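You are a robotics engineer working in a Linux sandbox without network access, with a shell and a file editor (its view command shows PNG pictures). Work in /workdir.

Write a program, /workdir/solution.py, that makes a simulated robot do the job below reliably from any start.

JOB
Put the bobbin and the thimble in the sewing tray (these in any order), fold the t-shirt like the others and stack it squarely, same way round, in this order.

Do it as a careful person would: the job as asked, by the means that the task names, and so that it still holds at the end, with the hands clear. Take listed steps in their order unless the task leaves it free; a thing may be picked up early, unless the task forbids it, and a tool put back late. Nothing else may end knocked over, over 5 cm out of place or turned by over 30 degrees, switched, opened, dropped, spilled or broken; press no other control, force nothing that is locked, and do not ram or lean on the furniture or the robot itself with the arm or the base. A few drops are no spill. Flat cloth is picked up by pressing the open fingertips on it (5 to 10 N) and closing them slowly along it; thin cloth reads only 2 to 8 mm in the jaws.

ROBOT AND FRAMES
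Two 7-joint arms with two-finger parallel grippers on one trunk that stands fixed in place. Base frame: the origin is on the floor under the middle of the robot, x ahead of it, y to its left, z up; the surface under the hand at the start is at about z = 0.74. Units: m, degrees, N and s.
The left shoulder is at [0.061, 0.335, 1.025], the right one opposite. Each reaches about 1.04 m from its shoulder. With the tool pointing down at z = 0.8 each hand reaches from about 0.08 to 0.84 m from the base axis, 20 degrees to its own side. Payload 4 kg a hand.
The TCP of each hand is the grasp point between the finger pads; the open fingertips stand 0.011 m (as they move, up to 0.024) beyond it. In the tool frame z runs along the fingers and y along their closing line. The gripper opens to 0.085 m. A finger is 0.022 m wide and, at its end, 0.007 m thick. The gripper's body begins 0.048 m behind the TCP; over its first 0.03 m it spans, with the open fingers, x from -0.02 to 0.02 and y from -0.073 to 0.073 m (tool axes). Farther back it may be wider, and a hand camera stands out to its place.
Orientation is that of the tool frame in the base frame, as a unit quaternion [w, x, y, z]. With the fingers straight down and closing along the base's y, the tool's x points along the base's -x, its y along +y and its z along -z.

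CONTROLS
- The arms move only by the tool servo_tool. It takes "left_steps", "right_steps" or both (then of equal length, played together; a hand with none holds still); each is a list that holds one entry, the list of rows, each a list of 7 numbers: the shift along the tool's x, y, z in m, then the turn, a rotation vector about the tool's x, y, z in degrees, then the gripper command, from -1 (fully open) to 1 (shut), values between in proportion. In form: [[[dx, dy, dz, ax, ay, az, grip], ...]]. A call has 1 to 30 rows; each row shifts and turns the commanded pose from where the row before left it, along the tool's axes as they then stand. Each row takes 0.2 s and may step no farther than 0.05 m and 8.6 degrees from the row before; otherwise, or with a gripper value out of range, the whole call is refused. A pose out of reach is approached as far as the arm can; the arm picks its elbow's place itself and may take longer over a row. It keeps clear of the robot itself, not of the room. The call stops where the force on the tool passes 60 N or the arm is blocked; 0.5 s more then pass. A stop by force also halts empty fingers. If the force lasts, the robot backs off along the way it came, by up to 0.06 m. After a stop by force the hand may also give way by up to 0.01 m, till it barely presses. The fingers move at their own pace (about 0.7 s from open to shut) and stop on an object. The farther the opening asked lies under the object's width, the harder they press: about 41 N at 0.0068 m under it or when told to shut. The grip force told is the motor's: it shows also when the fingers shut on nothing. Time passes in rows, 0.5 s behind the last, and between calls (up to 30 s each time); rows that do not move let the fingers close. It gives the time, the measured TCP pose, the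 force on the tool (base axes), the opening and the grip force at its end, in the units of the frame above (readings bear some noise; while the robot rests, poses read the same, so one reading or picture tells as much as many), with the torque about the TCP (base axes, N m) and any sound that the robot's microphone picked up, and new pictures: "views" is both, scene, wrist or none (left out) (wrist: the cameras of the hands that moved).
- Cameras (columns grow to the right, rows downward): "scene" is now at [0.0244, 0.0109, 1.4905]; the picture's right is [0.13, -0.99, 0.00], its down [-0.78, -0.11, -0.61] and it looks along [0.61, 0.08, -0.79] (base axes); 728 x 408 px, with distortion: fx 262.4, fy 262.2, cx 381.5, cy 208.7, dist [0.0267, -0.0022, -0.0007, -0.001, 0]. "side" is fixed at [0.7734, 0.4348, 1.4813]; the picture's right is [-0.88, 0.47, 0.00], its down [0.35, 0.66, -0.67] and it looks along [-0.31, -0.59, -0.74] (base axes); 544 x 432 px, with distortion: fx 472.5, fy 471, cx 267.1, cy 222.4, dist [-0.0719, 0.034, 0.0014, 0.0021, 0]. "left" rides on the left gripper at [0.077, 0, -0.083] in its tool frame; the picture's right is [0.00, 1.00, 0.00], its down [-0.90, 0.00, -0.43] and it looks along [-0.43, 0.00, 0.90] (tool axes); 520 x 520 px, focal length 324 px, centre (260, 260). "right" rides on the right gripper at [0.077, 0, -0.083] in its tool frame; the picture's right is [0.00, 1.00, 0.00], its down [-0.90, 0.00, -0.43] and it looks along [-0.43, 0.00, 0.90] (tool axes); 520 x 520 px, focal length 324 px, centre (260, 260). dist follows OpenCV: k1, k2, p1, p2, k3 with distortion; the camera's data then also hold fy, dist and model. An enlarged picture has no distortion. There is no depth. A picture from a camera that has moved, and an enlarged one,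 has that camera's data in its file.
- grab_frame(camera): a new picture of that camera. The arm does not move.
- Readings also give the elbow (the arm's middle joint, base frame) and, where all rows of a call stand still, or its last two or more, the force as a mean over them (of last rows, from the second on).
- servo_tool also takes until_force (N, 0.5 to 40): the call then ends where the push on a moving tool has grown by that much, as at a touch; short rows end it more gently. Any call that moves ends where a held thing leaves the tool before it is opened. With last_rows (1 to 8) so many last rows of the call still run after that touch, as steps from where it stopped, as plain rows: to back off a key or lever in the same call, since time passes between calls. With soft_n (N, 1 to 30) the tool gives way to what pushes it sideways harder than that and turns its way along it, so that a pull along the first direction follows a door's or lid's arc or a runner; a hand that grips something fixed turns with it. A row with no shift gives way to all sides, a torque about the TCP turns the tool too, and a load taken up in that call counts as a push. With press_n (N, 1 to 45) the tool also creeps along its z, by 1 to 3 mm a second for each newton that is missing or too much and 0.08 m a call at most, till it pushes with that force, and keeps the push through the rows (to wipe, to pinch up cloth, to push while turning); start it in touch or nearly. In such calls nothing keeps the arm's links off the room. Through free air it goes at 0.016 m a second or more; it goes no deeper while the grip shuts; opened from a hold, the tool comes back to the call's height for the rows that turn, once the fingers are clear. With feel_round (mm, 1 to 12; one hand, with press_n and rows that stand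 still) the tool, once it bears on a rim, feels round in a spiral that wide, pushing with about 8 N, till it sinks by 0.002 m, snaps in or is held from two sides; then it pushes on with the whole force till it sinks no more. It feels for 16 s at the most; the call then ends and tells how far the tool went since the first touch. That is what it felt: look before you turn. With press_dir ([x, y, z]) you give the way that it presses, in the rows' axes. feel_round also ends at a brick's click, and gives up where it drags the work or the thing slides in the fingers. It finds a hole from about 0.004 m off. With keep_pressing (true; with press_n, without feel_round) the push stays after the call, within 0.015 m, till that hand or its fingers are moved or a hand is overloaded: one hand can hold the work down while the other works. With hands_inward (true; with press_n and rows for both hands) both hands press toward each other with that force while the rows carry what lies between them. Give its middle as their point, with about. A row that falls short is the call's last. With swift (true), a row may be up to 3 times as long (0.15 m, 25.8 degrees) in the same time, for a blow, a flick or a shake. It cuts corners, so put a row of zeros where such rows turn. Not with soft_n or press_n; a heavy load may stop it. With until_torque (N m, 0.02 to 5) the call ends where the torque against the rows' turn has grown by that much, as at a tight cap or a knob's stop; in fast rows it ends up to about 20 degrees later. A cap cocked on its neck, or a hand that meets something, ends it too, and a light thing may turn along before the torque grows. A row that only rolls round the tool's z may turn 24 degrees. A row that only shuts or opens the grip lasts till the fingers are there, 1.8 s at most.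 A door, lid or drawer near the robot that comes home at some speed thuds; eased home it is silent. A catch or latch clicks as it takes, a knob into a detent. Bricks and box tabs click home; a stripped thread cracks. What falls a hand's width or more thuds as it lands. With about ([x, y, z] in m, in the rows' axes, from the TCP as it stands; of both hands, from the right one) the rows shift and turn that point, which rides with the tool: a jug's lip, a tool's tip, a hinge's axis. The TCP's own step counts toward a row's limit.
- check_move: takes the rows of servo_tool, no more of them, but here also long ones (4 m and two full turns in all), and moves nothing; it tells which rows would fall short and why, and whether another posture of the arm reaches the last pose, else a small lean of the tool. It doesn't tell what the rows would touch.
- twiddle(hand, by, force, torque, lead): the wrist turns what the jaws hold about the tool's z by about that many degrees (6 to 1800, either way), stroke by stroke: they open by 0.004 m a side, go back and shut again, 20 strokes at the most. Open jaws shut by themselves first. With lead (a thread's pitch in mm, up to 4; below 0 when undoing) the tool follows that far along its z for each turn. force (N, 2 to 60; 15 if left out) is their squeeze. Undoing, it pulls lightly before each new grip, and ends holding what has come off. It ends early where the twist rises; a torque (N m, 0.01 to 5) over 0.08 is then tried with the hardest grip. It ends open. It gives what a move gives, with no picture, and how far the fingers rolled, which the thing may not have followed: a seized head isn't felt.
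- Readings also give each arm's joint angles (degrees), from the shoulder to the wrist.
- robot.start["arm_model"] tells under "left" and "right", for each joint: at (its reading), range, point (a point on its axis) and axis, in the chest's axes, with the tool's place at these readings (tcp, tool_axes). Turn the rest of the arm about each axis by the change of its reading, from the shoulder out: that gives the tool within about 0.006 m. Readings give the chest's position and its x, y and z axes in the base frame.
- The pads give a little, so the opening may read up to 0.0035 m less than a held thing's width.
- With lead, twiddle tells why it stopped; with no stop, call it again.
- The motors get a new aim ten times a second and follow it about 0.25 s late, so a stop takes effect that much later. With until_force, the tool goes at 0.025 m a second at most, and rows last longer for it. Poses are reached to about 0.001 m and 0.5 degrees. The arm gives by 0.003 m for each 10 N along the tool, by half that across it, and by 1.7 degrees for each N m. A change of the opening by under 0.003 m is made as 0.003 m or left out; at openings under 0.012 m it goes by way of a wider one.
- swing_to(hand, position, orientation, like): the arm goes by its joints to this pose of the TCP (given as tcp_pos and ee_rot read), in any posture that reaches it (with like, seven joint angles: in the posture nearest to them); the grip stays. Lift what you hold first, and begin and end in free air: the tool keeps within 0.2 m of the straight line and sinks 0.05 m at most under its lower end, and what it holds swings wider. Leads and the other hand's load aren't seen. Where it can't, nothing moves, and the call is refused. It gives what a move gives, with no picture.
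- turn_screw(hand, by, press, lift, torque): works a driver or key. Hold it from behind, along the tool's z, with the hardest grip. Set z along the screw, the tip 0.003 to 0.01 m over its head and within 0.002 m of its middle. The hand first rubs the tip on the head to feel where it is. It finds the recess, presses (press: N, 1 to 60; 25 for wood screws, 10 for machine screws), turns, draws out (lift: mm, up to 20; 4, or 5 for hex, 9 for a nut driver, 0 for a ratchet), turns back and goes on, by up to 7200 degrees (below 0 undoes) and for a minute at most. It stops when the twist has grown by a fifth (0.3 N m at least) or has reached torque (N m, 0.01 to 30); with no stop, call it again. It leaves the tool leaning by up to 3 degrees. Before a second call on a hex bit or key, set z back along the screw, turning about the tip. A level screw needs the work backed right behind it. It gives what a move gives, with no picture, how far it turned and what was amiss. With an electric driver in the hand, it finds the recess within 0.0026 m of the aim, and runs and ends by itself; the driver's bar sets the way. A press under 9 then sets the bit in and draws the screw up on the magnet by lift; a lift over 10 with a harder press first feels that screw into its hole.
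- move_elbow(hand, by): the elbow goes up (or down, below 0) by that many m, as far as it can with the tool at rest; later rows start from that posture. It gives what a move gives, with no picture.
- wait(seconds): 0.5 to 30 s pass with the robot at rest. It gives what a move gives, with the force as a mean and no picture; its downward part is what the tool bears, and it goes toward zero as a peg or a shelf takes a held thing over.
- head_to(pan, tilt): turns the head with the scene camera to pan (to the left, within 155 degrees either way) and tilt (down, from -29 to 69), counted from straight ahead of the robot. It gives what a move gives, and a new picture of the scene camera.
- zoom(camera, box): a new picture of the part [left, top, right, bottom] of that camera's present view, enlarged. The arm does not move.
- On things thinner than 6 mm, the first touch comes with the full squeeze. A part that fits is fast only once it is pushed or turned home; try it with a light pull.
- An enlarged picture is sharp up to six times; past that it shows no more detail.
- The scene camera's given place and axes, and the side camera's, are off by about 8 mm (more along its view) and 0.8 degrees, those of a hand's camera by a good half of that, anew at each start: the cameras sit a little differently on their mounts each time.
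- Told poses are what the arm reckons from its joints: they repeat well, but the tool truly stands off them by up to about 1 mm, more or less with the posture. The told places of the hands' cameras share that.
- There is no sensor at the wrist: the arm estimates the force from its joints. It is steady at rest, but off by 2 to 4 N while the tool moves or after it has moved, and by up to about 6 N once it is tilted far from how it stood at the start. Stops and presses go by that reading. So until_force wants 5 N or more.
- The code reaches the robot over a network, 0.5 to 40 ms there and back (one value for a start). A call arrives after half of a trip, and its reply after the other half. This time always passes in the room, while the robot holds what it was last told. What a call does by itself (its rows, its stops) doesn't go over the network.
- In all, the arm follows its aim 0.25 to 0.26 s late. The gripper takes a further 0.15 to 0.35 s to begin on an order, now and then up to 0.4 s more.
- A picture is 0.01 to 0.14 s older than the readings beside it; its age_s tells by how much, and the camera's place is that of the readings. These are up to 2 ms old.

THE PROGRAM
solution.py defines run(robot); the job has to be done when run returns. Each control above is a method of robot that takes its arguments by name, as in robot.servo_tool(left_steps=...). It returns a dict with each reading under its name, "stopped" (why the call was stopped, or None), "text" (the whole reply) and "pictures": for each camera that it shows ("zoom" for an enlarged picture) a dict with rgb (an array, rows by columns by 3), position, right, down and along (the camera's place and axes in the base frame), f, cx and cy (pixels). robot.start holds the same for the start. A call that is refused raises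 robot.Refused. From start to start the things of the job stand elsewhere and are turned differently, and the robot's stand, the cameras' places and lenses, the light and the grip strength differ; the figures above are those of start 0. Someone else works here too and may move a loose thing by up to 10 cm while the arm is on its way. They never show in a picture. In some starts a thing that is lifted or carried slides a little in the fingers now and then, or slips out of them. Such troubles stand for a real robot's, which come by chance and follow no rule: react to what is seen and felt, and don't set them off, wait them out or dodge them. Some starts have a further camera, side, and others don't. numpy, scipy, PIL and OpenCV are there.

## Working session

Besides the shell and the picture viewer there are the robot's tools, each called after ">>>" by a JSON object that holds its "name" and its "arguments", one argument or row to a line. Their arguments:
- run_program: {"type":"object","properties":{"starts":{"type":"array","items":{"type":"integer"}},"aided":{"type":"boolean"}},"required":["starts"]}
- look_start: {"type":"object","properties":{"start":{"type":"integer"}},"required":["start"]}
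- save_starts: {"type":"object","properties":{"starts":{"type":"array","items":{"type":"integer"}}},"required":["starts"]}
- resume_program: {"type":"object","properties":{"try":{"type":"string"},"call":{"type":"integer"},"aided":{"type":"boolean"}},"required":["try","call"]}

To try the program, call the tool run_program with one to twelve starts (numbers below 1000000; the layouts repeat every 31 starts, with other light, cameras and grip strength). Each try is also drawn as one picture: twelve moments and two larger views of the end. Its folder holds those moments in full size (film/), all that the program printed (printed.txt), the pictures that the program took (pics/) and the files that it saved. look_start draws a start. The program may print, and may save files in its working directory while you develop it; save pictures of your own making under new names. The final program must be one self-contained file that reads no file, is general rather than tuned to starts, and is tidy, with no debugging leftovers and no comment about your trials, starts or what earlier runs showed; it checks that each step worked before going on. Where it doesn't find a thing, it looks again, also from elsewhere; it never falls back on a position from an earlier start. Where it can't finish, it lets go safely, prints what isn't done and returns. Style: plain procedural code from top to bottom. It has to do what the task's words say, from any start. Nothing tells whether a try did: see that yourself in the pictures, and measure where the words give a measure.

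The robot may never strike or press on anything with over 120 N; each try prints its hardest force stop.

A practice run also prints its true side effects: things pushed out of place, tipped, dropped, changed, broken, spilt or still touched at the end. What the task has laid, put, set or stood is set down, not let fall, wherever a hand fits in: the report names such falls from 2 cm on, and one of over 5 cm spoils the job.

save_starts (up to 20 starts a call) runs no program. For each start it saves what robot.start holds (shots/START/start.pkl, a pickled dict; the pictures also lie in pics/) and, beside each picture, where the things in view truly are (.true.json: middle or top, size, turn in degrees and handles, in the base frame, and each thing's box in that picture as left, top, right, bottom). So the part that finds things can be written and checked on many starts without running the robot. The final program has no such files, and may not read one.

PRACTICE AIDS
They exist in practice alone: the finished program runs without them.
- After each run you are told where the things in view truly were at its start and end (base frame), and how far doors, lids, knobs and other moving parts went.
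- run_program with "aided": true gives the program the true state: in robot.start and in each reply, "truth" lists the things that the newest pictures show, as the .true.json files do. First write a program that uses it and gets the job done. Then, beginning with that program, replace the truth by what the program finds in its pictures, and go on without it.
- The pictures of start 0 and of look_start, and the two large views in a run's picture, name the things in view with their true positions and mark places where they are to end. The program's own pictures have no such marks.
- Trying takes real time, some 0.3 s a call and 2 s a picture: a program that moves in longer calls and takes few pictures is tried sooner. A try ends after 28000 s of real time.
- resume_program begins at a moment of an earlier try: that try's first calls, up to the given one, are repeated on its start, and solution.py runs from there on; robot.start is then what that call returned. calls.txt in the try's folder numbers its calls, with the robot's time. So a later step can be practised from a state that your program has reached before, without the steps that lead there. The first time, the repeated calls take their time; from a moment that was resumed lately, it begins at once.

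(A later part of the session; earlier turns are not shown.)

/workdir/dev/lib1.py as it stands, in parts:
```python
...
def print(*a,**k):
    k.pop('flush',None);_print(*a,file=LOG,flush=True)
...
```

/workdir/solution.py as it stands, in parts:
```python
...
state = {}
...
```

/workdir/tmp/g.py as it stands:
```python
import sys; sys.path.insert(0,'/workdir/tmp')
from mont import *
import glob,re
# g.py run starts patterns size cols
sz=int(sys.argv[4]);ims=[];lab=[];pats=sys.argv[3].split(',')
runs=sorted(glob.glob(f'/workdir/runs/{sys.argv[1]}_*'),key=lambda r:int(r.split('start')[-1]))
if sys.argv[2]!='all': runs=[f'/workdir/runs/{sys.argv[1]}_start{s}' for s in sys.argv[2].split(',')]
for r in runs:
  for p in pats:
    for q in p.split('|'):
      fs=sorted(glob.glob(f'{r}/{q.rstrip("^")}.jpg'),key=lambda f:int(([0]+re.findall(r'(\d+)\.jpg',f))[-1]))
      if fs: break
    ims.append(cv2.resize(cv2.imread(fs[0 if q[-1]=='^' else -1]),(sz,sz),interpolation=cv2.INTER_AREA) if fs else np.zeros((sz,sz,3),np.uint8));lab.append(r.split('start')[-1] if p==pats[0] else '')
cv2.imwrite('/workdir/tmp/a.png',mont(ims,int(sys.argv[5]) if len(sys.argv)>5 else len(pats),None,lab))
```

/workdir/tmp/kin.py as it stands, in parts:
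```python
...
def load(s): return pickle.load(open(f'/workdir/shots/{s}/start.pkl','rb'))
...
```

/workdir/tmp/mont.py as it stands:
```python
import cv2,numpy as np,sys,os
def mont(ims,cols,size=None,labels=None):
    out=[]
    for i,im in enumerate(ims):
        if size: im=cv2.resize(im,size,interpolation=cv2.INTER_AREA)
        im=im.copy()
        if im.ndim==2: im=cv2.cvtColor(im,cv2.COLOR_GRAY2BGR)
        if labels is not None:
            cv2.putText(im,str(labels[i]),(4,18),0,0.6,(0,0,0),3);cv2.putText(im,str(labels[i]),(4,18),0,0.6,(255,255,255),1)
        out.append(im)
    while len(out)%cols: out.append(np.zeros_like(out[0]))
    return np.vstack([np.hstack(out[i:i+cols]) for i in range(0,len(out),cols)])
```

View /workdir/tmp/a.png

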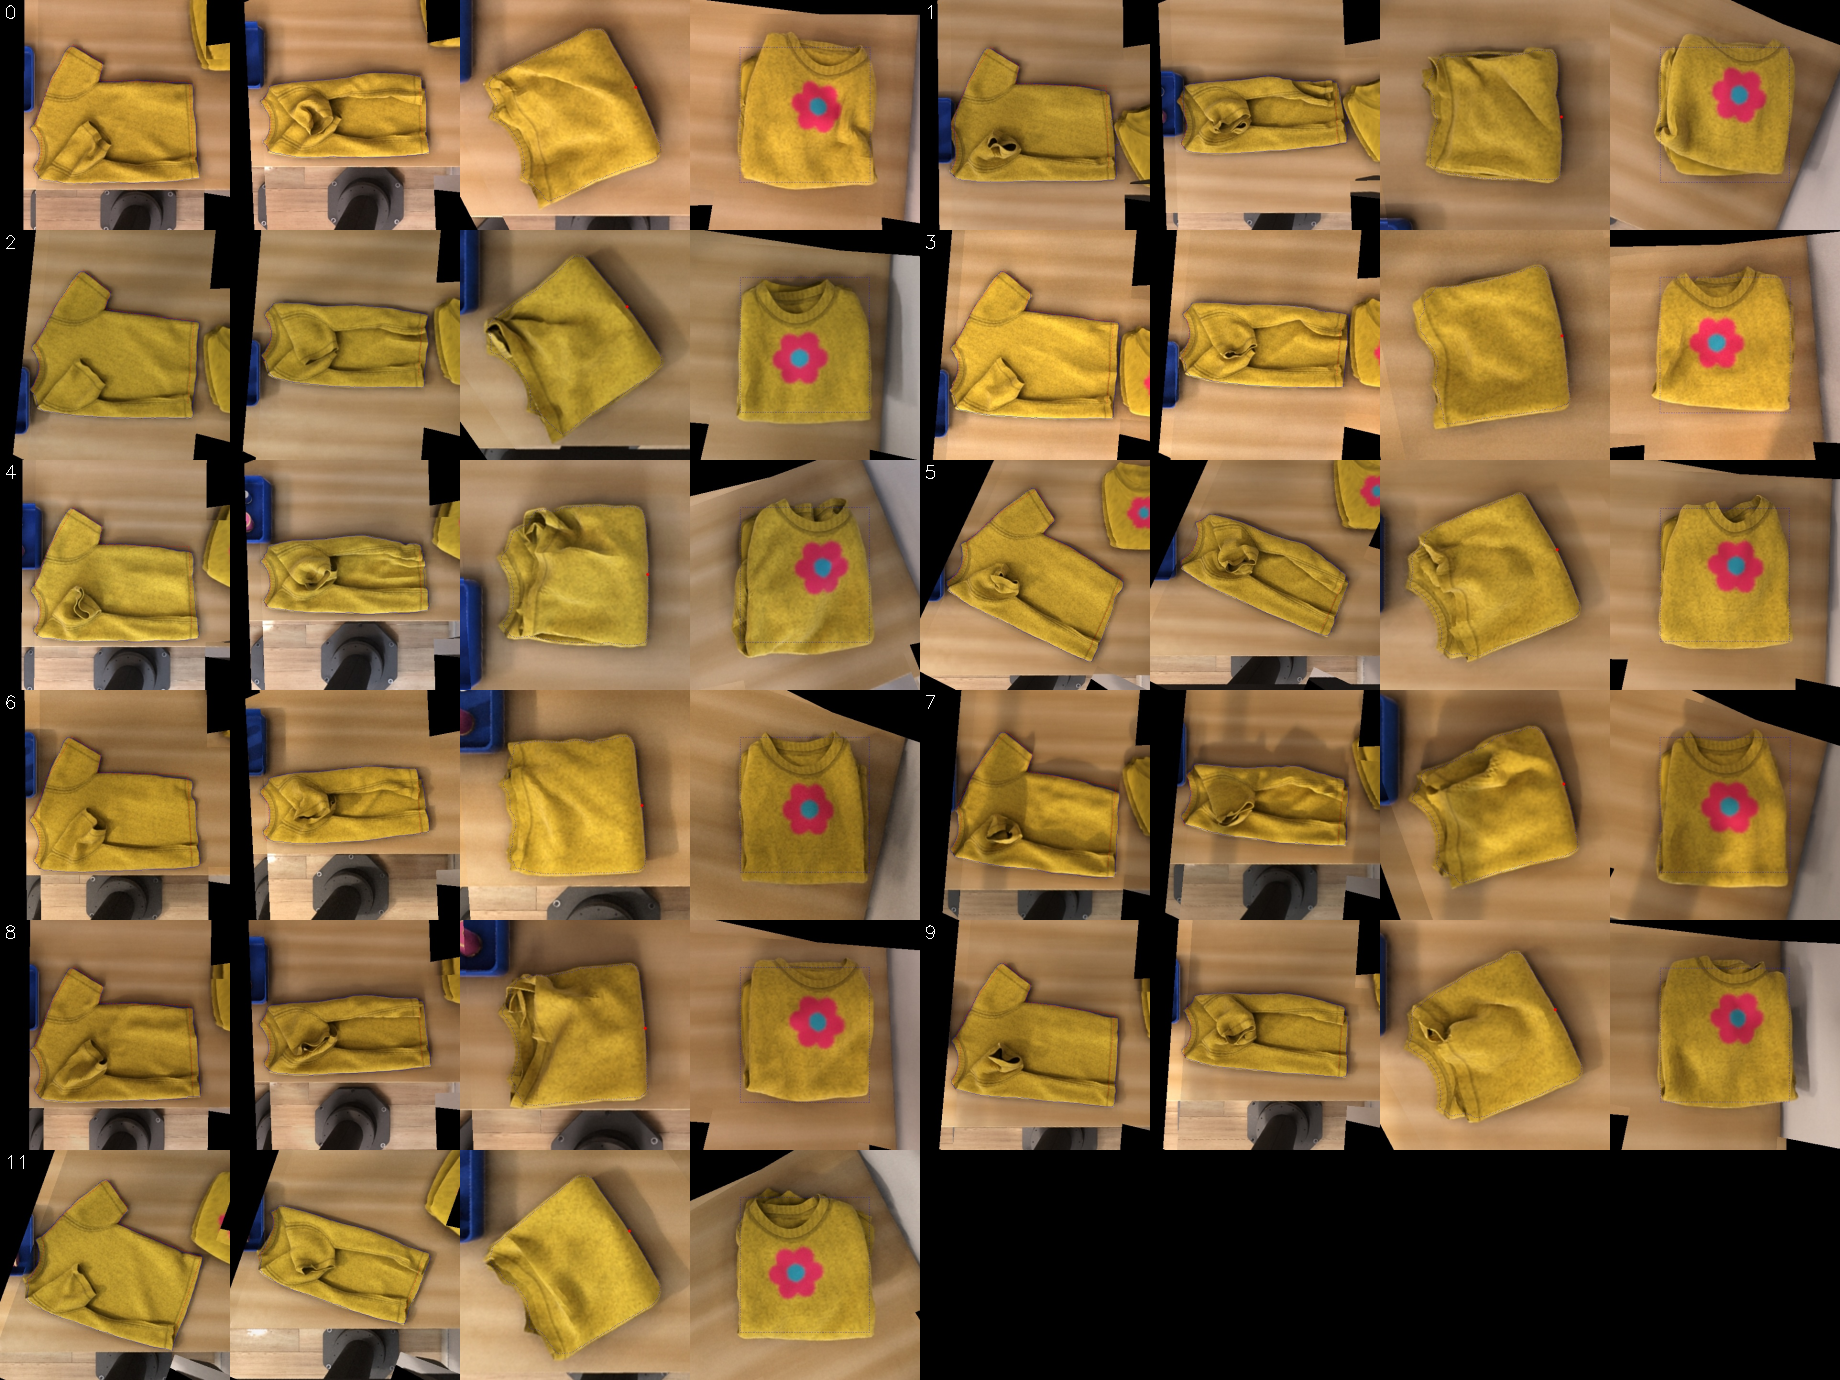

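```bash
cd /workdir && python3 tmp/g.py 041 0,1,2,3,4,9 'mside01,mside02,mside03,mside04,mside05,mside06,mside07,mscene04' 220; grep -A14 "route lay" runs/041_start12/log.txt | cut -c1-240
```

```text
139 route lay 6.364 {'left': 0, 'right': 0} real 177 None
139     left (175,3,-4) (174,3,-0) (174,2,-1) (175,2,-1) (195,-1,-4) (218,8,-17) (223,23,-16) (217,15,-21) (211,-15,5) (213,-4,1) (213,-1,0) (213,-7,-0) (213,-20,-1) (213,-34,-3) (212,-28,-6) (212,-26,-8) (212,-26,-14)
139     right (-331,-0,-0) (-331,-0,-0) (-331,-0,-0) (-331,-0,-0) (-301,1,-0) (-271,3,1) (-273,16,5) (-272,12,3) (-270,3,1) (-270,1,0) (-270,0,0) (-270,-7,0) (-270,-20,0) (-270,-38,0) (-270,-45,0) (-270,-47,0) (-270,-40,1)
167 pinch left [  0.626  -0.133   0.743 174.378   2.709  -0.937] 0.0018 25.6
171 pinch right [   0.577   -0.283    0.743 -330.676   -0.164   -0.28 ] 0.0024 25.7
175 carry None (0 0.0024)
226 GIVEUP the shirt is not to be seen
```

View /workdir/tmp/a.png

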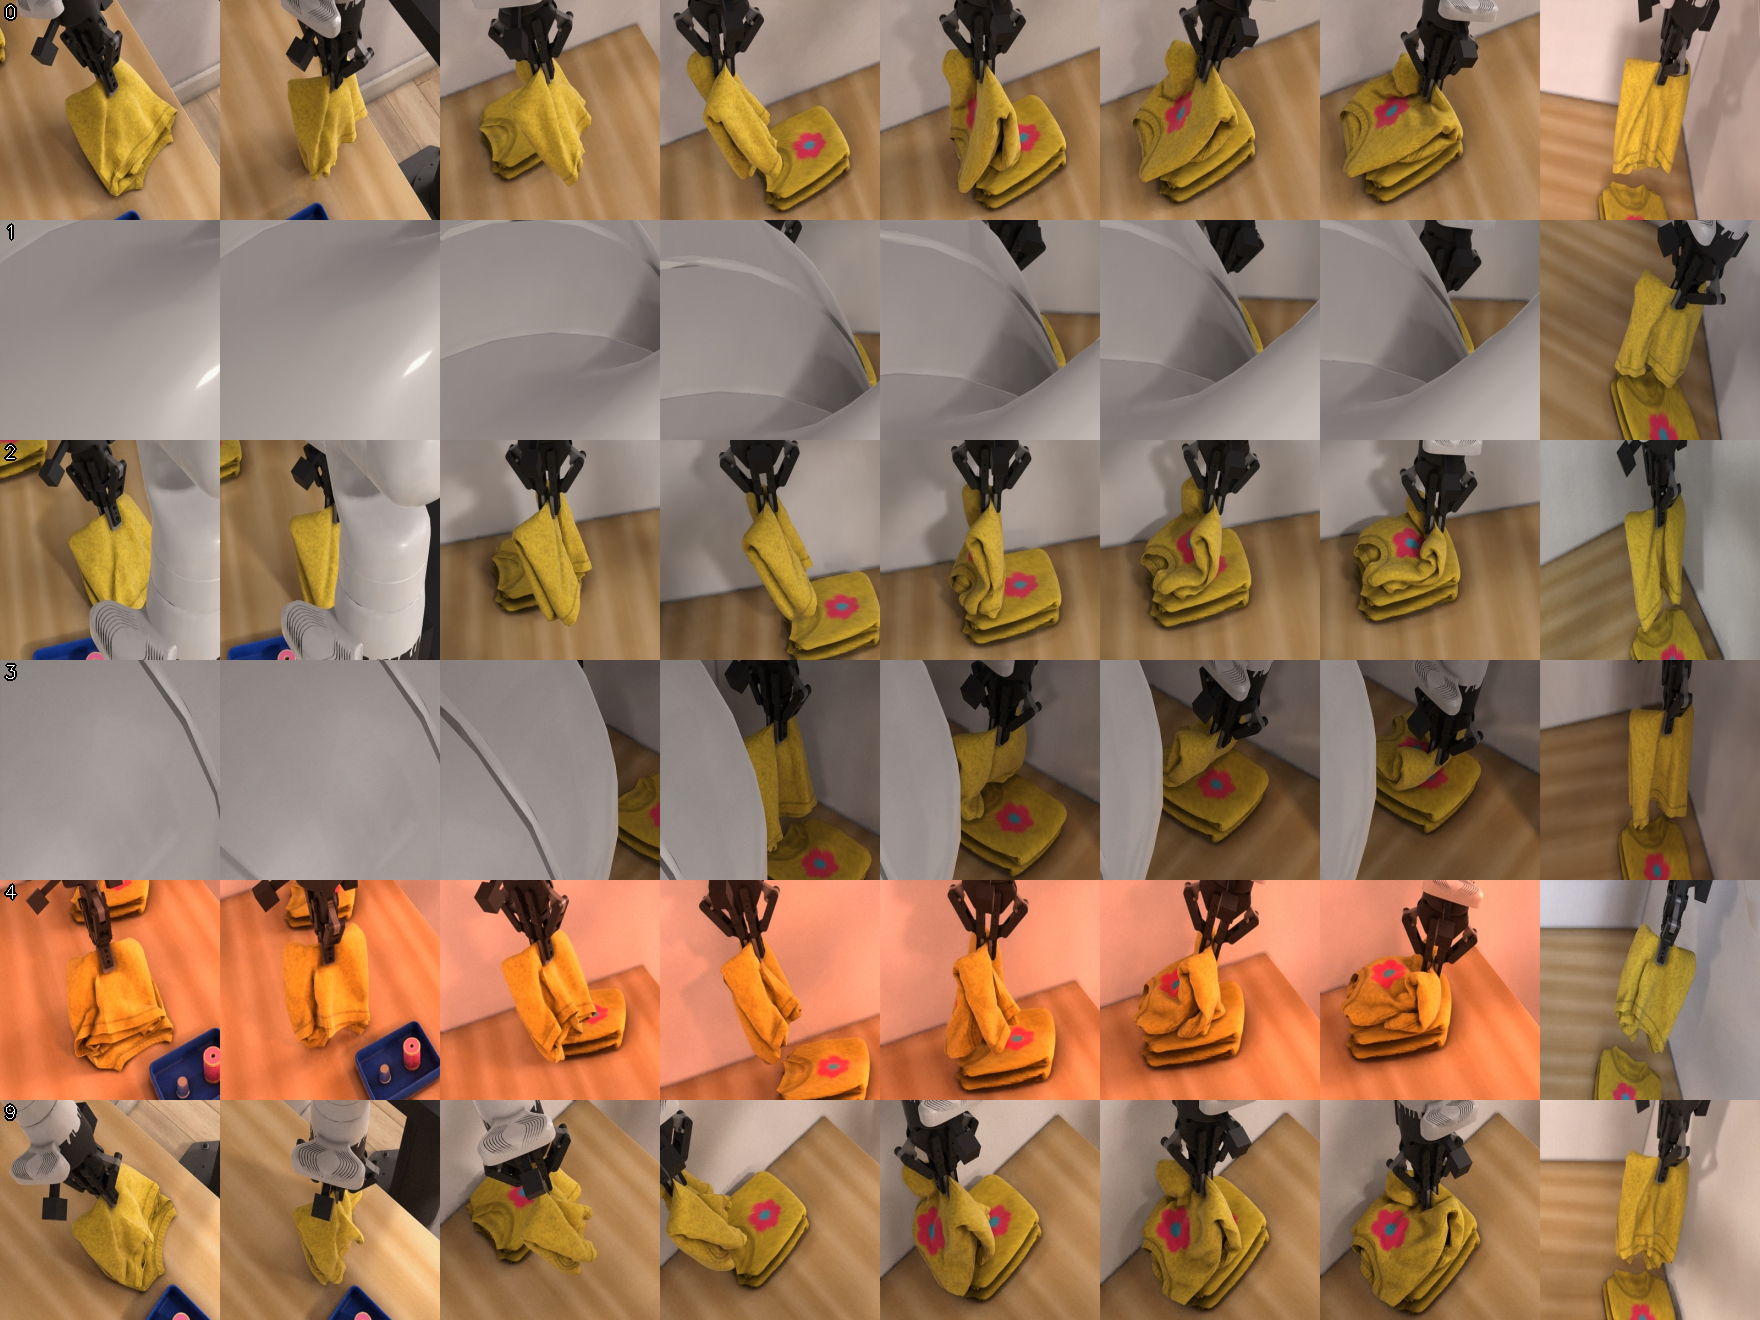

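```bash
cd /workdir && ls runs/041_start0/pics | tail -50 | tr '\n' ' '; python3 - <<'EOF'
import sys; sys.path.insert(0,'/workdir/tmp')
from mont import *
import glob,re,json,pickle
src=open('/workdir/solution.py').read().split('import time,os')[0]
exec(src)
ims=[];lab=[]
for r in sorted(glob.glob('/workdir/runs/041_*'))+sorted(glob.glob('/workdir/runs/036_*'))[:6]:
    L=open(r+'/log.txt').read();state.update(pickle.load(open(r+'/state.pkl','rb'))[0])
    m=re.search(r'(\d+) pinch left \[([^\]]*)\] (\S+)',L);p=np.array(m[2].split(),float);t0=float(re.search(r'(\d+) heap',L)[1])
    calls=[l.split() for l in open(r+'/calls.txt')]
    fs=sorted(glob.glob(r+'/pics/*_right.json')+glob.glob(r+'/pics/*_left.json'))
    # last two wrist pictures before the pinch
    js=[(f,json.load(open(f))) for f in fs]
    n=[int(c[0]) for c in calls if float(c[1])<t0+1][-1]
    js=[x for x in js if int(x[0].split('/')[-1][:3])<=n]
    if not ims: print(js[-1],n)
    break
EOF
```

```text
102_right.json 102_right.png 121_right.json 121_right.png 124_right.json 124_right.png 151_right.json 151_right.png 154_right.json 154_right.png 165_right.json 165_right.png 169_right.json 169_right.png 177_zoom.json 177_zoom.png 178_zoom.json 178_zoom.png 181_zoom.json 181_zoom.png 182_zoom.json 182_zoom.png 184_zoom.json 184_zoom.png 185_zoom.json 185_zoom.png 187_zoom.json 187_zoom.png 188_zoom.json 188_zoom.png 191_zoom.json 191_zoom.png 192_zoom.json 192_zoom.png 194_zoom.json 194_zoom.png 195_zoom.json 195_zoom.png 197_zoom.json 197_zoom.png 198_zoom.json 198_zoom.png 205_right.json 205_right.png 208_right.json 208_right.png 230_right.json 230_right.png 233_right.json 233_right.png ('/workdir/runs/041_start0/pics/052_left.json', {'position': [0.571, -0.0064, 0.9079], 'right': [-0.4967, -0.8679, 0.0007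], 'down': [-0.7827, 0.4483, 0.4317], 'along': [-0.375, 0.2139, -0.902], 'f': 323.5, 'cx': 260.0, 'cy': 260.0, 'age_s': 0.024}) 54
```

```bash
cd /workdir; ls; wc -l src/*.py dev/*.py; cat build.sh; cat src/a_base.py
```

```text
__pycache__
build.sh
bx.sh
dev
dry.sh
dry2.sh
pics
runs
shots
solution.py
src
src_029
src_034
src_035
src_036
src_old
start0
tmp
   473 src/a_base.py
   165 src/b_sight.py
   235 src/c_scene.py
   131 src/d_parts.py
   312 src/e_shirt.py
   273 src/e_zfold.py
    26 src/f_run.py
    44 dev/e1.py
    39 dev/e2.py
    55 dev/e3.py
    33 dev/e3a.py
    82 dev/e4.py
    58 dev/e5.py
    47 dev/exp.py
    92 dev/hooks.py
    36 dev/k1.py
   107 dev/lib0.py
    38 dev/lib1.py
    40 dev/lib2.py
     3 dev/var.py
   149 dev/x0.py
    36 dev/xrun.py
  2474 total
#!/bin/sh
cd /workdir
cat src/a_base.py src/b_sight.py src/c_scene.py src/d_parts.py src/e_shirt.py src/e_zfold.py src/f_run.py dev/hooks.py dev/var.py > solution.py
import itertools

import numpy as np
import cv2
from scipy import ndimage
from scipy.optimize import least_squares
from scipy.spatial import cKDTree
from scipy.spatial.transform import Rotation

HANDS = ("left", "right")
TABLE_Z = 0.74
TIP = 0.024                  # shut fingertips beyond the TCP
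WRIST = 0.31                 # wrist joint behind the TCP
ARM_REACH = 0.729            # from the shoulder to the wrist joint
TRUNK = 0.05                 # radius that the arms keep out of
UNSAFE = 1000.0              # the cost of a way that is not safe
STRAIGHT_DOWN = np.diag([-1.0, 1.0, -1.0])

state = {}


class GiveUp(Exception):
    """A step failed and there is no way left to put it right."""


# ---------------------------------------------------------------- geometry

def heading(degrees):
    a = np.radians(degrees)
    return np.stack([np.cos(a), np.sin(a)], -1)


def bearing(v):
    v = np.asarray(v)
    return np.degrees(np.arctan2(v[..., 1], v[..., 0]))


def wrap(degrees, period=360.0):
    return (degrees + period / 2) % period - period / 2


def norm(v):
    return np.linalg.norm(v, axis=-1)


def at_height(xy, height):
    """The point that far above the table."""
    xy = np.asarray(xy, float)
    return np.concatenate([xy[..., :2], np.broadcast_to(TABLE_Z + np.asarray(height, float), xy.shape[:-1])[..., None]], -1)


def turn(vector):
    """Rotation matrices from rotation vectors (radians)."""
    vector = np.asarray(vector, float)
    return Rotation.from_rotvec(vector.reshape(-1, 3)).as_matrix().reshape(vector.shape[:-1] + (3, 3))


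def turn_of(matrix):
    return Rotation.from_matrix(matrix.reshape(-1, 3, 3)).as_rotvec().reshape(matrix.shape[:-2] + (3,))


def tool_axes(yaw, lean=(0.0, 0.0)):
    """Fingers down, turned by yaw, then tipped by the level vector lean (degrees) toward where it points."""
    yaw, lean = np.radians(yaw), np.radians(lean)
    tilt = np.stack([lean[..., 1], -lean[..., 0], 0 * lean[..., 0]], -1)
    return turn(tilt) @ turn(np.multiply.outer(yaw, [0.0, 0.0, 1.0])) @ STRAIGHT_DOWN


def grip_for(opening):
    return float(np.clip(1 - 2 * opening / 0.085, -1, 1))


def tip_beyond_tcp(opening):
    return float(np.sqrt(0.05713 ** 2 - (opening / 2 - 0.0049) ** 2)) - 0.0325


# ---------------------------------------------------------------- arm model

def chain(hand, joints):
    """Joint points, joint axes, TCP and tool axes for an array of joint readings."""
    model = state["model"][hand]
    angles = np.radians(joints - model["at"])
    rot = np.broadcast_to(np.eye(3), angles.shape[:-1] + (3, 3))
    shift = np.zeros(angles.shape[:-1] + (3,)) + state["chest"]
    points, axes = [], []
    for i in range(7):
        point, axis = model["point"][i], model["axis"][i]
        points.append(rot @ point + shift)
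        axes.append(rot @ axis)
        k = np.cross(np.eye(3), axis)
        a = angles[..., i, None, None]
        rot = rot @ (np.eye(3) + np.sin(a) * k + (1 - np.cos(a)) * (k @ k))
        shift = points[-1] - rot @ point
    return np.stack(points, -2), np.stack(axes, -2), rot @ model["tcp"] + shift, rot @ model["tool_axes"].T


def follow(hand, joints, places, axes):
    """The joints along ways of poses (way, step, ...), moving as little as they can, as the arm does."""
    q = np.broadcast_to(joints, (len(places), 7)).astype(float)
    track = []
    for step in range(places.shape[1]):
        for _ in range(2):
            points, directions, tcp, rot = chain(hand, q)
            jacobian = np.concatenate([np.cross(directions, tcp[:, None] - points), directions], -1)
            off = axes[:, step] @ rot.transpose(0, 2, 1)
            twist = np.stack([off[:, 2, 1] - off[:, 1, 2], off[:, 0, 2] - off[:, 2, 0], off[:, 1, 0] - off[:, 0, 1]], -1)
            error = np.concatenate([places[:, step] - tcp, twist / 2], -1)
            weights = np.linalg.solve(jacobian.transpose(0, 2, 1) @ jacobian + 1e-4 * np.eye(6), error[..., None])
            q = q + np.clip(np.degrees(jacobian @ weights)[..., 0], -25, 25)
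        track.append(q)
    return np.stack(track, 1)


# A "spot" is a hand's pose as six numbers: the shut fingertips' x, y, z, then yaw and lean as in tool_axes.

def spot(xy, height, yaw, lean=(0.0, 0.0)):
    return np.array([xy[0], xy[1], TABLE_Z + height, yaw, lean[0], lean[1]], float)


def poses_of(spots):
    axes = tool_axes(spots[..., 3], spots[..., 4:6])
    return spots[..., :3] - TIP * axes[..., 2], axes


def between(a, b, steps):
    """Even steps from a (left out) to b; a and b may be arrays of spots."""
    share = np.arange(1, steps + 1)[:, None] / steps
    return a[..., None, :] + (b - a)[..., None, :] * share


# Balls round the gripper, its camera and the wrist: x, y, z in the tool frame and radius.
HAND_BALLS = np.array([[0, 0, 0.008, 0.016], [0, 0.022, -0.04, 0.026], [0, -0.022, -0.04, 0.026],
                       [0, 0.028, -0.082, 0.032], [0, -0.028, -0.082, 0.032], [0.08, 0, -0.095, 0.026],
                       [-0.05, 0, -0.11, 0.027], [0.058, 0, -0.17, 0.032],
                       [0, 0, -0.13, 0.047], [0, 0, -0.19, 0.048], [0, 0, -0.25, 0.048], [0, 0, -0.31, 0.056]])
ARM_RADII = np.array([0.05, 0.05, 0.052, 0.072, 0.06, 0.055, 0.052])
RADII = np.concatenate([HAND_BALLS[:, 3], ARM_RADII])
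BERTHS = RADII + 0.009 * (np.arange(len(RADII)) > 10)       # the robot keeps its arms farther apart than its hands


def balls(hand, joints):
    """The middles of the balls that wrap the arm; their sizes are RADII."""
    points, _, tcp, rot = chain(hand, joints)
    shoulder, elbow, wrist = points[..., 1, :], points[..., 3, :], points[..., 5, :]
    arm = [wrist + (elbow - wrist) * k for k in (0.25, 0.5, 0.75, 1.0)]
    arm += [elbow + (shoulder - elbow) * k for k in (0.2, 0.4, 0.6)]
    return np.concatenate([tcp[..., None, :] + HAND_BALLS[:, :3] @ np.swapaxes(rot, -1, -2), np.stack(arm, -2)], -2)


def margins(hand, joints, spots):
    """The room kept along ways of spots (way, step, 6) by the reach, each joint and the arm's bulk, in cm or in
    steps of 4 degrees, below 0 where the way is not safe. Also gives the joints along the ways."""
    places, axes = poses_of(spots)
    stretch = places - WRIST * axes[..., 2] - state["chest"] - state["model"][hand]["point"][1]
    length = norm(stretch)[..., None]
    track = follow(hand, joints, places - stretch * np.maximum(1 - ARM_REACH / length, 0), axes)
    low, high = state["model"][hand]["range"].T
    spare = np.minimum(track - low - [10, 10, 10, 0, 10, 8, 12], high - track - [10, 10, 10, 3, 10, 8, 12]) / 4
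    spare[..., 5] = np.minimum(spare[..., 5], (track[..., 5] - 14) / 4)
    return np.concatenate([(ARM_REACH - length) * 100, spare, room_gap(balls(hand, track)) * 100], -1), track


def room_gap(middles):
    """The least gaps between an arm's balls and the table top, the trunk, the walls and the tall things on the table."""
    gaps = [(middles[..., 1:, 2] - TABLE_Z - RADII[1:]).min(-1) * 4, (norm(middles[..., :2]) - RADII - TRUNK).min(-1)]
    for normal, offset in state["walls"]:
        gaps.append((middles[..., :2] @ normal - offset - RADII - state["doubt"]).min(-1))
    if "clutter" in state:
        corner, cell, distances = state["clutter"]
        cells = np.moveaxis((middles[..., 1:, :] - corner) / cell, -1, 0)
        gaps.append((ndimage.map_coordinates(distances, cells, order=1, mode="nearest") - RADII[1:]).min(-1) * 2)
    return np.stack(gaps, -1)


def arms_gap(left_joints, right_joints):
    """The gap between each ball of either arm and the other arm."""
    a, b = balls("left", left_joints), balls("right", right_joints)
    squares = (a * a).sum(-1)[..., :, None] + (b * b).sum(-1)[..., None, :] - 2 * a @ np.swapaxes(b, -1, -2)
    gaps = np.sqrt(np.maximum(squares, 0)) - BERTHS[:, None] - BERTHS
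    return np.concatenate([gaps.min(-1), gaps.min(-2)], -1)


def safety(ways, joints):
    """All margins (way, step, figure) of ways {hand: (way, step, 6)} played together from these joints; a hand with
    joints but no way holds still. Also gives the joints along the ways."""
    figures, tracks = [], {hand: q[None, None] for hand, q in joints.items()}
    for hand in ways:
        margin, tracks[hand] = margins(hand, joints[hand], ways[hand])
        figures.append(margin)
    if len(tracks) == 2:
        figures.append(arms_gap(tracks["left"], tracks["right"]) * 100)
    return np.concatenate(figures, -1), tracks


def legs_of(corners, step, angle):
    """Into how many steps each leg between the corners (hand, corner, 6) has to be cut."""
    legs = np.diff(corners, axis=1)
    roll, tip = abs(legs[..., 3]), norm(legs[..., 4:6])
    turning = np.hypot(roll, tip) + 0.25 * np.minimum(roll, tip)
    return np.maximum(np.ceil(np.maximum(norm(legs[..., :3]) / step, turning / angle).max(0) - 1e-6), 1).astype(int)


def cut(corners, counts):
    return np.concatenate([between(corners[..., i, :], corners[..., i + 1, :], n) for i, n in enumerate(counts)], -2)


# A "key" is a spot and three more numbers that tell how readily it gives, in degrees: in yaw, in lean across the
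# closing line and in lean along it.
FREE, LOOSE, STEADY, FIRM, PINCH = (60, 40, 40), (30, 35, 35), (12, 35, 35), (12, 20, 15), (10, 22, 2.5)


def key(xy, height, yaw, give, lean=(0.0, 0.0)):
    return np.r_[spot(xy, height, yaw, lean), give]


def bend(keys, others):
    """Bends the keys {hand: (key, 9)} as little as it takes to make the way through them safe, with the other hands
    at the given joints. Gives the cost, the bent spots and the joints at the first of them."""
    hands = list(keys)
    given = np.array([keys[hand] for hand in hands])
    slack, shape = given[..., 6:], given[..., 6:].shape
    openers = [easy_pose(hand, keys[hand][0]) for hand in hands]
    joints = {**others, **{hand: opener[1] for hand, opener in zip(hands, openers)}}
    corners = np.concatenate([[opener[0][None] for opener in openers], given[..., :6]], 1)
    counts = np.r_[4, legs_of(corners[:, 1:], 0.07, 22.0)]

    def trial(changes):
        turned = changes.reshape((-1,) + shape) * slack
        bent = np.repeat(corners[None], len(turned), 0)
        bent[:, :, 1:, 3] += turned[..., 0]
        yaw = bent[:, :, 1:, 3]
        bent[:, :, 1:, 4:6] += turned[..., 1:2] * heading(yaw) + turned[..., 2:3] * heading(yaw + 90)
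        bent[:, :, 0, 3] = bent[:, :, 1, 3]
        ways = cut(bent, counts)
        figures, tracks = safety({hand: ways[:, i] for i, hand in enumerate(hands)}, joints)
        figures = figures[:, 3:].reshape(len(figures), -1)
        misses = [changes, 0.4 * np.diff(turned, axis=2).reshape(len(turned), -1) / 20, 1.5 * np.minimum(figures - 1.0, 0)]
        return np.concatenate(misses, 1), figures.min(1), bent, tracks

    size = int(np.prod(shape))
    changes, shares = np.zeros(size), np.array([0, 0.03, 0.1, 0.25, 0.5, 0.75, 1.0])[:, None]
    misses, least, bent, tracks = trial(changes[None])
    best = 0
    for _ in range(20 if misses.any() else 0):
        probes = trial(changes + np.vstack([np.zeros(size), 0.02 * np.eye(size)]))[0]
        slopes = (probes[1:] - probes[0]) / 0.02
        step = np.linalg.solve(slopes @ slopes.T + 0.5 * np.eye(size), -slopes @ probes[0])
        step *= min(1.0, 35 / max(abs(step * slack.ravel()).max(), 1e-9))
        misses, least, bent, tracks = trial(changes + shares * step)
        costs = (misses ** 2).sum(1)
        best = int(np.argmin(costs))
        changes = changes + shares[best] * step
        if costs[best] > 0.98 * costs[0]:
            break
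    cost = (misses[best] ** 2).sum() + (UNSAFE if least[best] < 0 else 0)
    return cost, dict(zip(hands, bent[best, :, 1:])), {hand: tracks[hand][best, 3] for hand in hands}


def plan(options):
    """The cheapest safe way among the options {hand: [(cost, keys)]}, each also tried with the hand turned half
    round; a hand with none rests. Gives the cost, the spots, the first joints and which option each hand took."""
    others = {hand: state["rest"][hand][1] for hand in HANDS if hand not in options}
    alone = []
    for hand, choices in options.items():
        found = []
        for number, (cost, keys) in enumerate(choices):
            keys = np.array(keys)
            rolls = keys[:, 3] - middle_yaw(hand, keys)
            half_turns = sorted(range(-720, 721, 180), key=lambda more: abs(rolls + more).max())
            for more in half_turns[:1 + (abs(rolls + half_turns[1]).max() < 175)]:
                turned = keys + more * np.eye(9)[3]
                result = bend({hand: turned}, others)
                found.append((cost + result[0], cost, turned, number, result))
        alone.append(sorted(found, key=lambda choice: choice[0]))
    best = None
    for choices in sorted(itertools.product(*alone), key=lambda choices: sum(choice[0] for choice in choices))[:6]:
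        if best and best[0] < sum(choice[0] for choice in choices) + 1.0:
            break
        cost, spots, joints = choices[0][4] if others else bend({h: c[2] for h, c in zip(options, choices)}, others)
        cost += sum(choice[1] for choice in choices)
        if not best or cost < best[0]:
            best = cost, spots, joints, {hand: choice[3] for hand, choice in zip(options, choices)}
    return best


# ---------------------------------------------------------------- motion

def note(reply):
    state["now"] = reply
    trace_note(reply)  #D
    return reply


def joints_of(hand):
    return np.array(state["now"][hand + "_joint angles"], float)


def opening(hand):
    return state["now"][hand + "_opening"]


def pose(hand):
    w, x, y, z = state["now"][hand + "_ee_rot"]
    return np.array(state["now"][hand + "_tcp_pos"], float), Rotation.from_quat([x, y, z, w]).as_matrix()


def shoulder(hand):
    return state["chest"][:2] + state["model"][hand]["point"][0][:2]


def middle_yaw(hand, xy):
    """The yaw at which the wrist's roll is in the middle of its range."""
    return bearing(np.asarray(xy)[..., :2] - shoulder(hand)) + (180 if hand == "left" else -180)


def here(hand):
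    place, axes = pose(hand)
    along = axes[:, 2]
    lean = np.degrees(np.arccos(np.clip(-along[2], -1, 1))) * along[:2] / max(norm(along[:2]), 1e-9)
    yaw = bearing(-(tool_axes(0.0, lean) @ STRAIGHT_DOWN).T @ axes[:, 0])
    tip = place + TIP * along
    guess = middle_yaw(hand, tip) + joints_of(hand)[6] * (-1 if hand == "left" else 1)
    return np.array([*tip, guess + wrap(yaw - guess), *lean])


def easy_pose(hand, where):
    """A spot well within reach on the way to this one, and about the joints for it with the elbow up."""
    side = 1 if hand == "right" else -1
    az = bearing(where[:2] - shoulder(hand))
    joints = np.array([side * az, 20, 0, 90, 0, 70, side * (where[3] - middle_yaw(hand, where))])
    return spot(shoulder(hand) + 0.48 * heading(az), 0.2, where[3]), joints


def elbow_up(hand, where):
    """The joints that hold the hand at this spot with the elbow up."""
    first, joints = easy_pose(hand, where)
    return margins(hand, joints, between(first, where, 6)[None])[1][0, -1]


def play(robot, ways, **options):
    """Runs the ways {hand: (places, axes)}, with each hand's grip as last set. Gives why they ended early, or None."""
    count, done = len(next(iter(ways.values()))[0]), 0
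    for _ in range(count // 30 + 4):
        steps = {}
        for hand, (places, turns) in ways.items():
            place, axes = pose(hand)
            places, turns = np.vstack([place, places[done:done + 30]]), np.concatenate([axes[None], turns[done:done + 30]])
            shift = np.einsum("nji,nj->ni", turns[:-1], np.diff(places, axis=0))
            twist = np.degrees(turn_of(turns[:-1].transpose(0, 2, 1) @ turns[1:]))
            share = np.minimum(0.0495 / np.maximum(norm(shift), 1e-9), 1), np.minimum(8.5 / np.maximum(norm(twist), 1e-9), 1)
            rows = np.c_[shift * share[0][:, None], twist * share[1][:, None], np.full(len(shift), state["grip"][hand])]
            steps[hand + "_steps"] = [rows.tolist()]
        given = {name: value for name, value in options.items() if name != "views" or done + 30 >= count}
        stopped = note(robot.servo_tool(**steps, **given))["stopped"]
        if stopped and not ("left the tool" in stopped and min(state["grip"][hand] for hand in ways) < 0.9):
            return stopped
        done += 30 if not stopped else int(np.argmin(sum(norm(way[0][done:done + 30] - pose(hand)[0]) for hand, way in ways.items())))
        if done >= count:
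            return None
    return stopped


def hold_still(robot, openings, rows=1, **options):
    """Rows that only set the fingers of these hands; an opening of 0 shuts them."""
    for hand, width in openings.items():
        state["grip"][hand] = grip_for(width)
    steps = {hand + "_steps": [[[0, 0, 0, 0, 0, 0, state["grip"][hand]]] * rows] for hand in openings}
    return note(robot.servo_tool(**steps, **options))


def glide(robot, goals, step=0.044, **options):
    """Straight legs through the goals {hand: spots}. Gives why the arms stopped short, or None."""
    corners = np.array([np.vstack([here(hand), goal]) for hand, goal in goals.items()])
    ways = cut(corners, legs_of(corners, step, 8.0))
    return play(robot, {hand: poses_of(way) for hand, way in zip(goals, ways)}, **options)


def touch_down(robot, hand, where, step, force):
    """Lowers the hand toward the spot till it touches. The force reading jumps at times, so a touch well above
    the spot must be felt again."""
    for _ in range(4):
        before = here(hand)[2]
        glide(robot, {hand: [where]}, step, until_force=force)
        if here(hand)[2] < where[2] + 0.008 or before - here(hand)[2] < 0.002:
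            return


def stretch_of(spots, first, last=None):
    return {hand: way[first:last] for hand, way in spots.items()}


def raised(where, by):
    return where + by * np.eye(len(where))[2]


def drawn_back(where, by):
    """The spot that far back along the fingers."""
    return where - by * np.r_[tool_axes(where[3], where[4:6])[:, 2], np.zeros(len(where) - 3)]


def swing(robot, hand, joints, where=None, splits=2):
    """One swing by the joints; where the robot finds no way, in halves and at last by rows."""
    place, axes = chain(hand, joints)[2:] if where is None else poses_of(where)
    x, y, z, w = Rotation.from_matrix(axes).as_quat()
    try:
        return not note(robot.swing_to(hand=hand, position=place.tolist(), orientation=[w, x, y, z], like=joints.tolist()))["stopped"]
    except robot.Refused as e:
        trace("refused", hand, joints_of(hand), joints, str(e))  #D
        if splits:
            return swing(robot, hand, (joints + joints_of(hand)) / 2, None, splits - 1) and swing(robot, hand, joints, where, splits - 1)
        way = between(joints_of(hand), joints, int(abs(joints - joints_of(hand)).sum() / 3) + 1)
        return not play(robot, {hand: chain(hand, way)[2:]})


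def swings_between(hand, joints, end):
    """The joints to swing through from these joints {hand: joints} to end, with the arm lifted at either end where
    that keeps it clearer. Gives their cost, the room that they keep and the joints."""
    start, lift, options = joints[hand], np.eye(7)[1], []
    lack = min(room_gap(balls(hand, start[None])).min(), 0)
    for first, last in ((0, 0), (0, 14), (14, 0), (14, 14), (0, 26), (26, 0), (26, 26)):
        stops = [start - first * lift] * (first > 0) + [end - last * lift] * (last > 0) + [end]
        way = {**joints, hand: cut(np.array([start] + stops), [16] * len(stops))[1:-2]}
        room = min(room_gap(balls(hand, way[hand])).min() - lack, 0.012)
        apart = min(arms_gap(way["left"], way["right"]).min(), 0.012)
        options.append((0.003 * len(stops) + 3 * (0.012 - room) + 0.012 - apart, room, stops))
        if min(room, apart) > (0.0 if lack else 0.01):
            break
    return min(options, key=lambda option: option[0])


def travel(robot, goals):
    """Swings empty hands to the goals {hand: (spot, joints)} and a hand with none to its rest, by way of the rests
    where the way is not clear. A swing keeps clear of the other arm by itself, but not of the room."""
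    goals = {**state["rest"], **goals}
    for attempt in range(3):
        plans = []
        for resting in ([], ["left"], ["right"], ["left", "right"], ["right", "left"])[3 * min(attempt, 1):]:
            for order in (HANDS, HANDS[::-1]):
                joints, swings, total, least = {hand: joints_of(hand) for hand in HANDS}, [], 0.0, 1.0
                for hand, (where, end) in [(h, state["rest"][h]) for h in resting] + [(h, goals[h]) for h in order]:
                    if abs(end - joints[hand]).max() > 1.5:
                        cost, room, stops = swings_between(hand, joints, end)
                        swings += [(hand, stop, None) for stop in stops[:-1]] + [(hand, end, where)]
                        joints[hand], total, least = end, total + cost, min(least, room)
                plans.append((total, least, swings))
            if min(plan[0] for plan in plans) < 0.013:
                break
        total, least, swings = min(plans, key=lambda plan: plan[0])
        if total > 0.03: trace("tight travel", total, least, [(h, e.round()) for h, e, w in swings])  #D
        if least > -0.03 and all(swing(robot, *one) for one in swings):
            return
        for hand in HANDS:
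            glide(robot, {hand: [drawn_back(here(hand), 0.04)]})
    raise GiveUp("the arms found no clear way")


def set_out(robot, route):
    """Brings the hands to the first spots of a planned route and gives its spots."""
    cost, spots, joints, _ = route
    if cost >= UNSAFE:
        raise GiveUp("the work is out of the arms' safe reach")
    travel(robot, {hand: (spots[hand][0], joints[hand]) for hand in spots})
    return spots


def begin(robot):
    start = note(robot.start)
    state["chest"] = np.array(start["chest position"], float)
    state["model"] = {hand: {key: np.array(value, float) for key, value in start["arm_model"][hand].items()} for hand in HANDS}
    for model in state["model"].values():
        model["axis"] /= norm(model["axis"])[:, None]
    state["grip"] = {hand: -1.0 for hand in HANDS}
    state["walls"], state["doubt"], state["mount"], state["casts"] = [], 0.03, {}, {}
```

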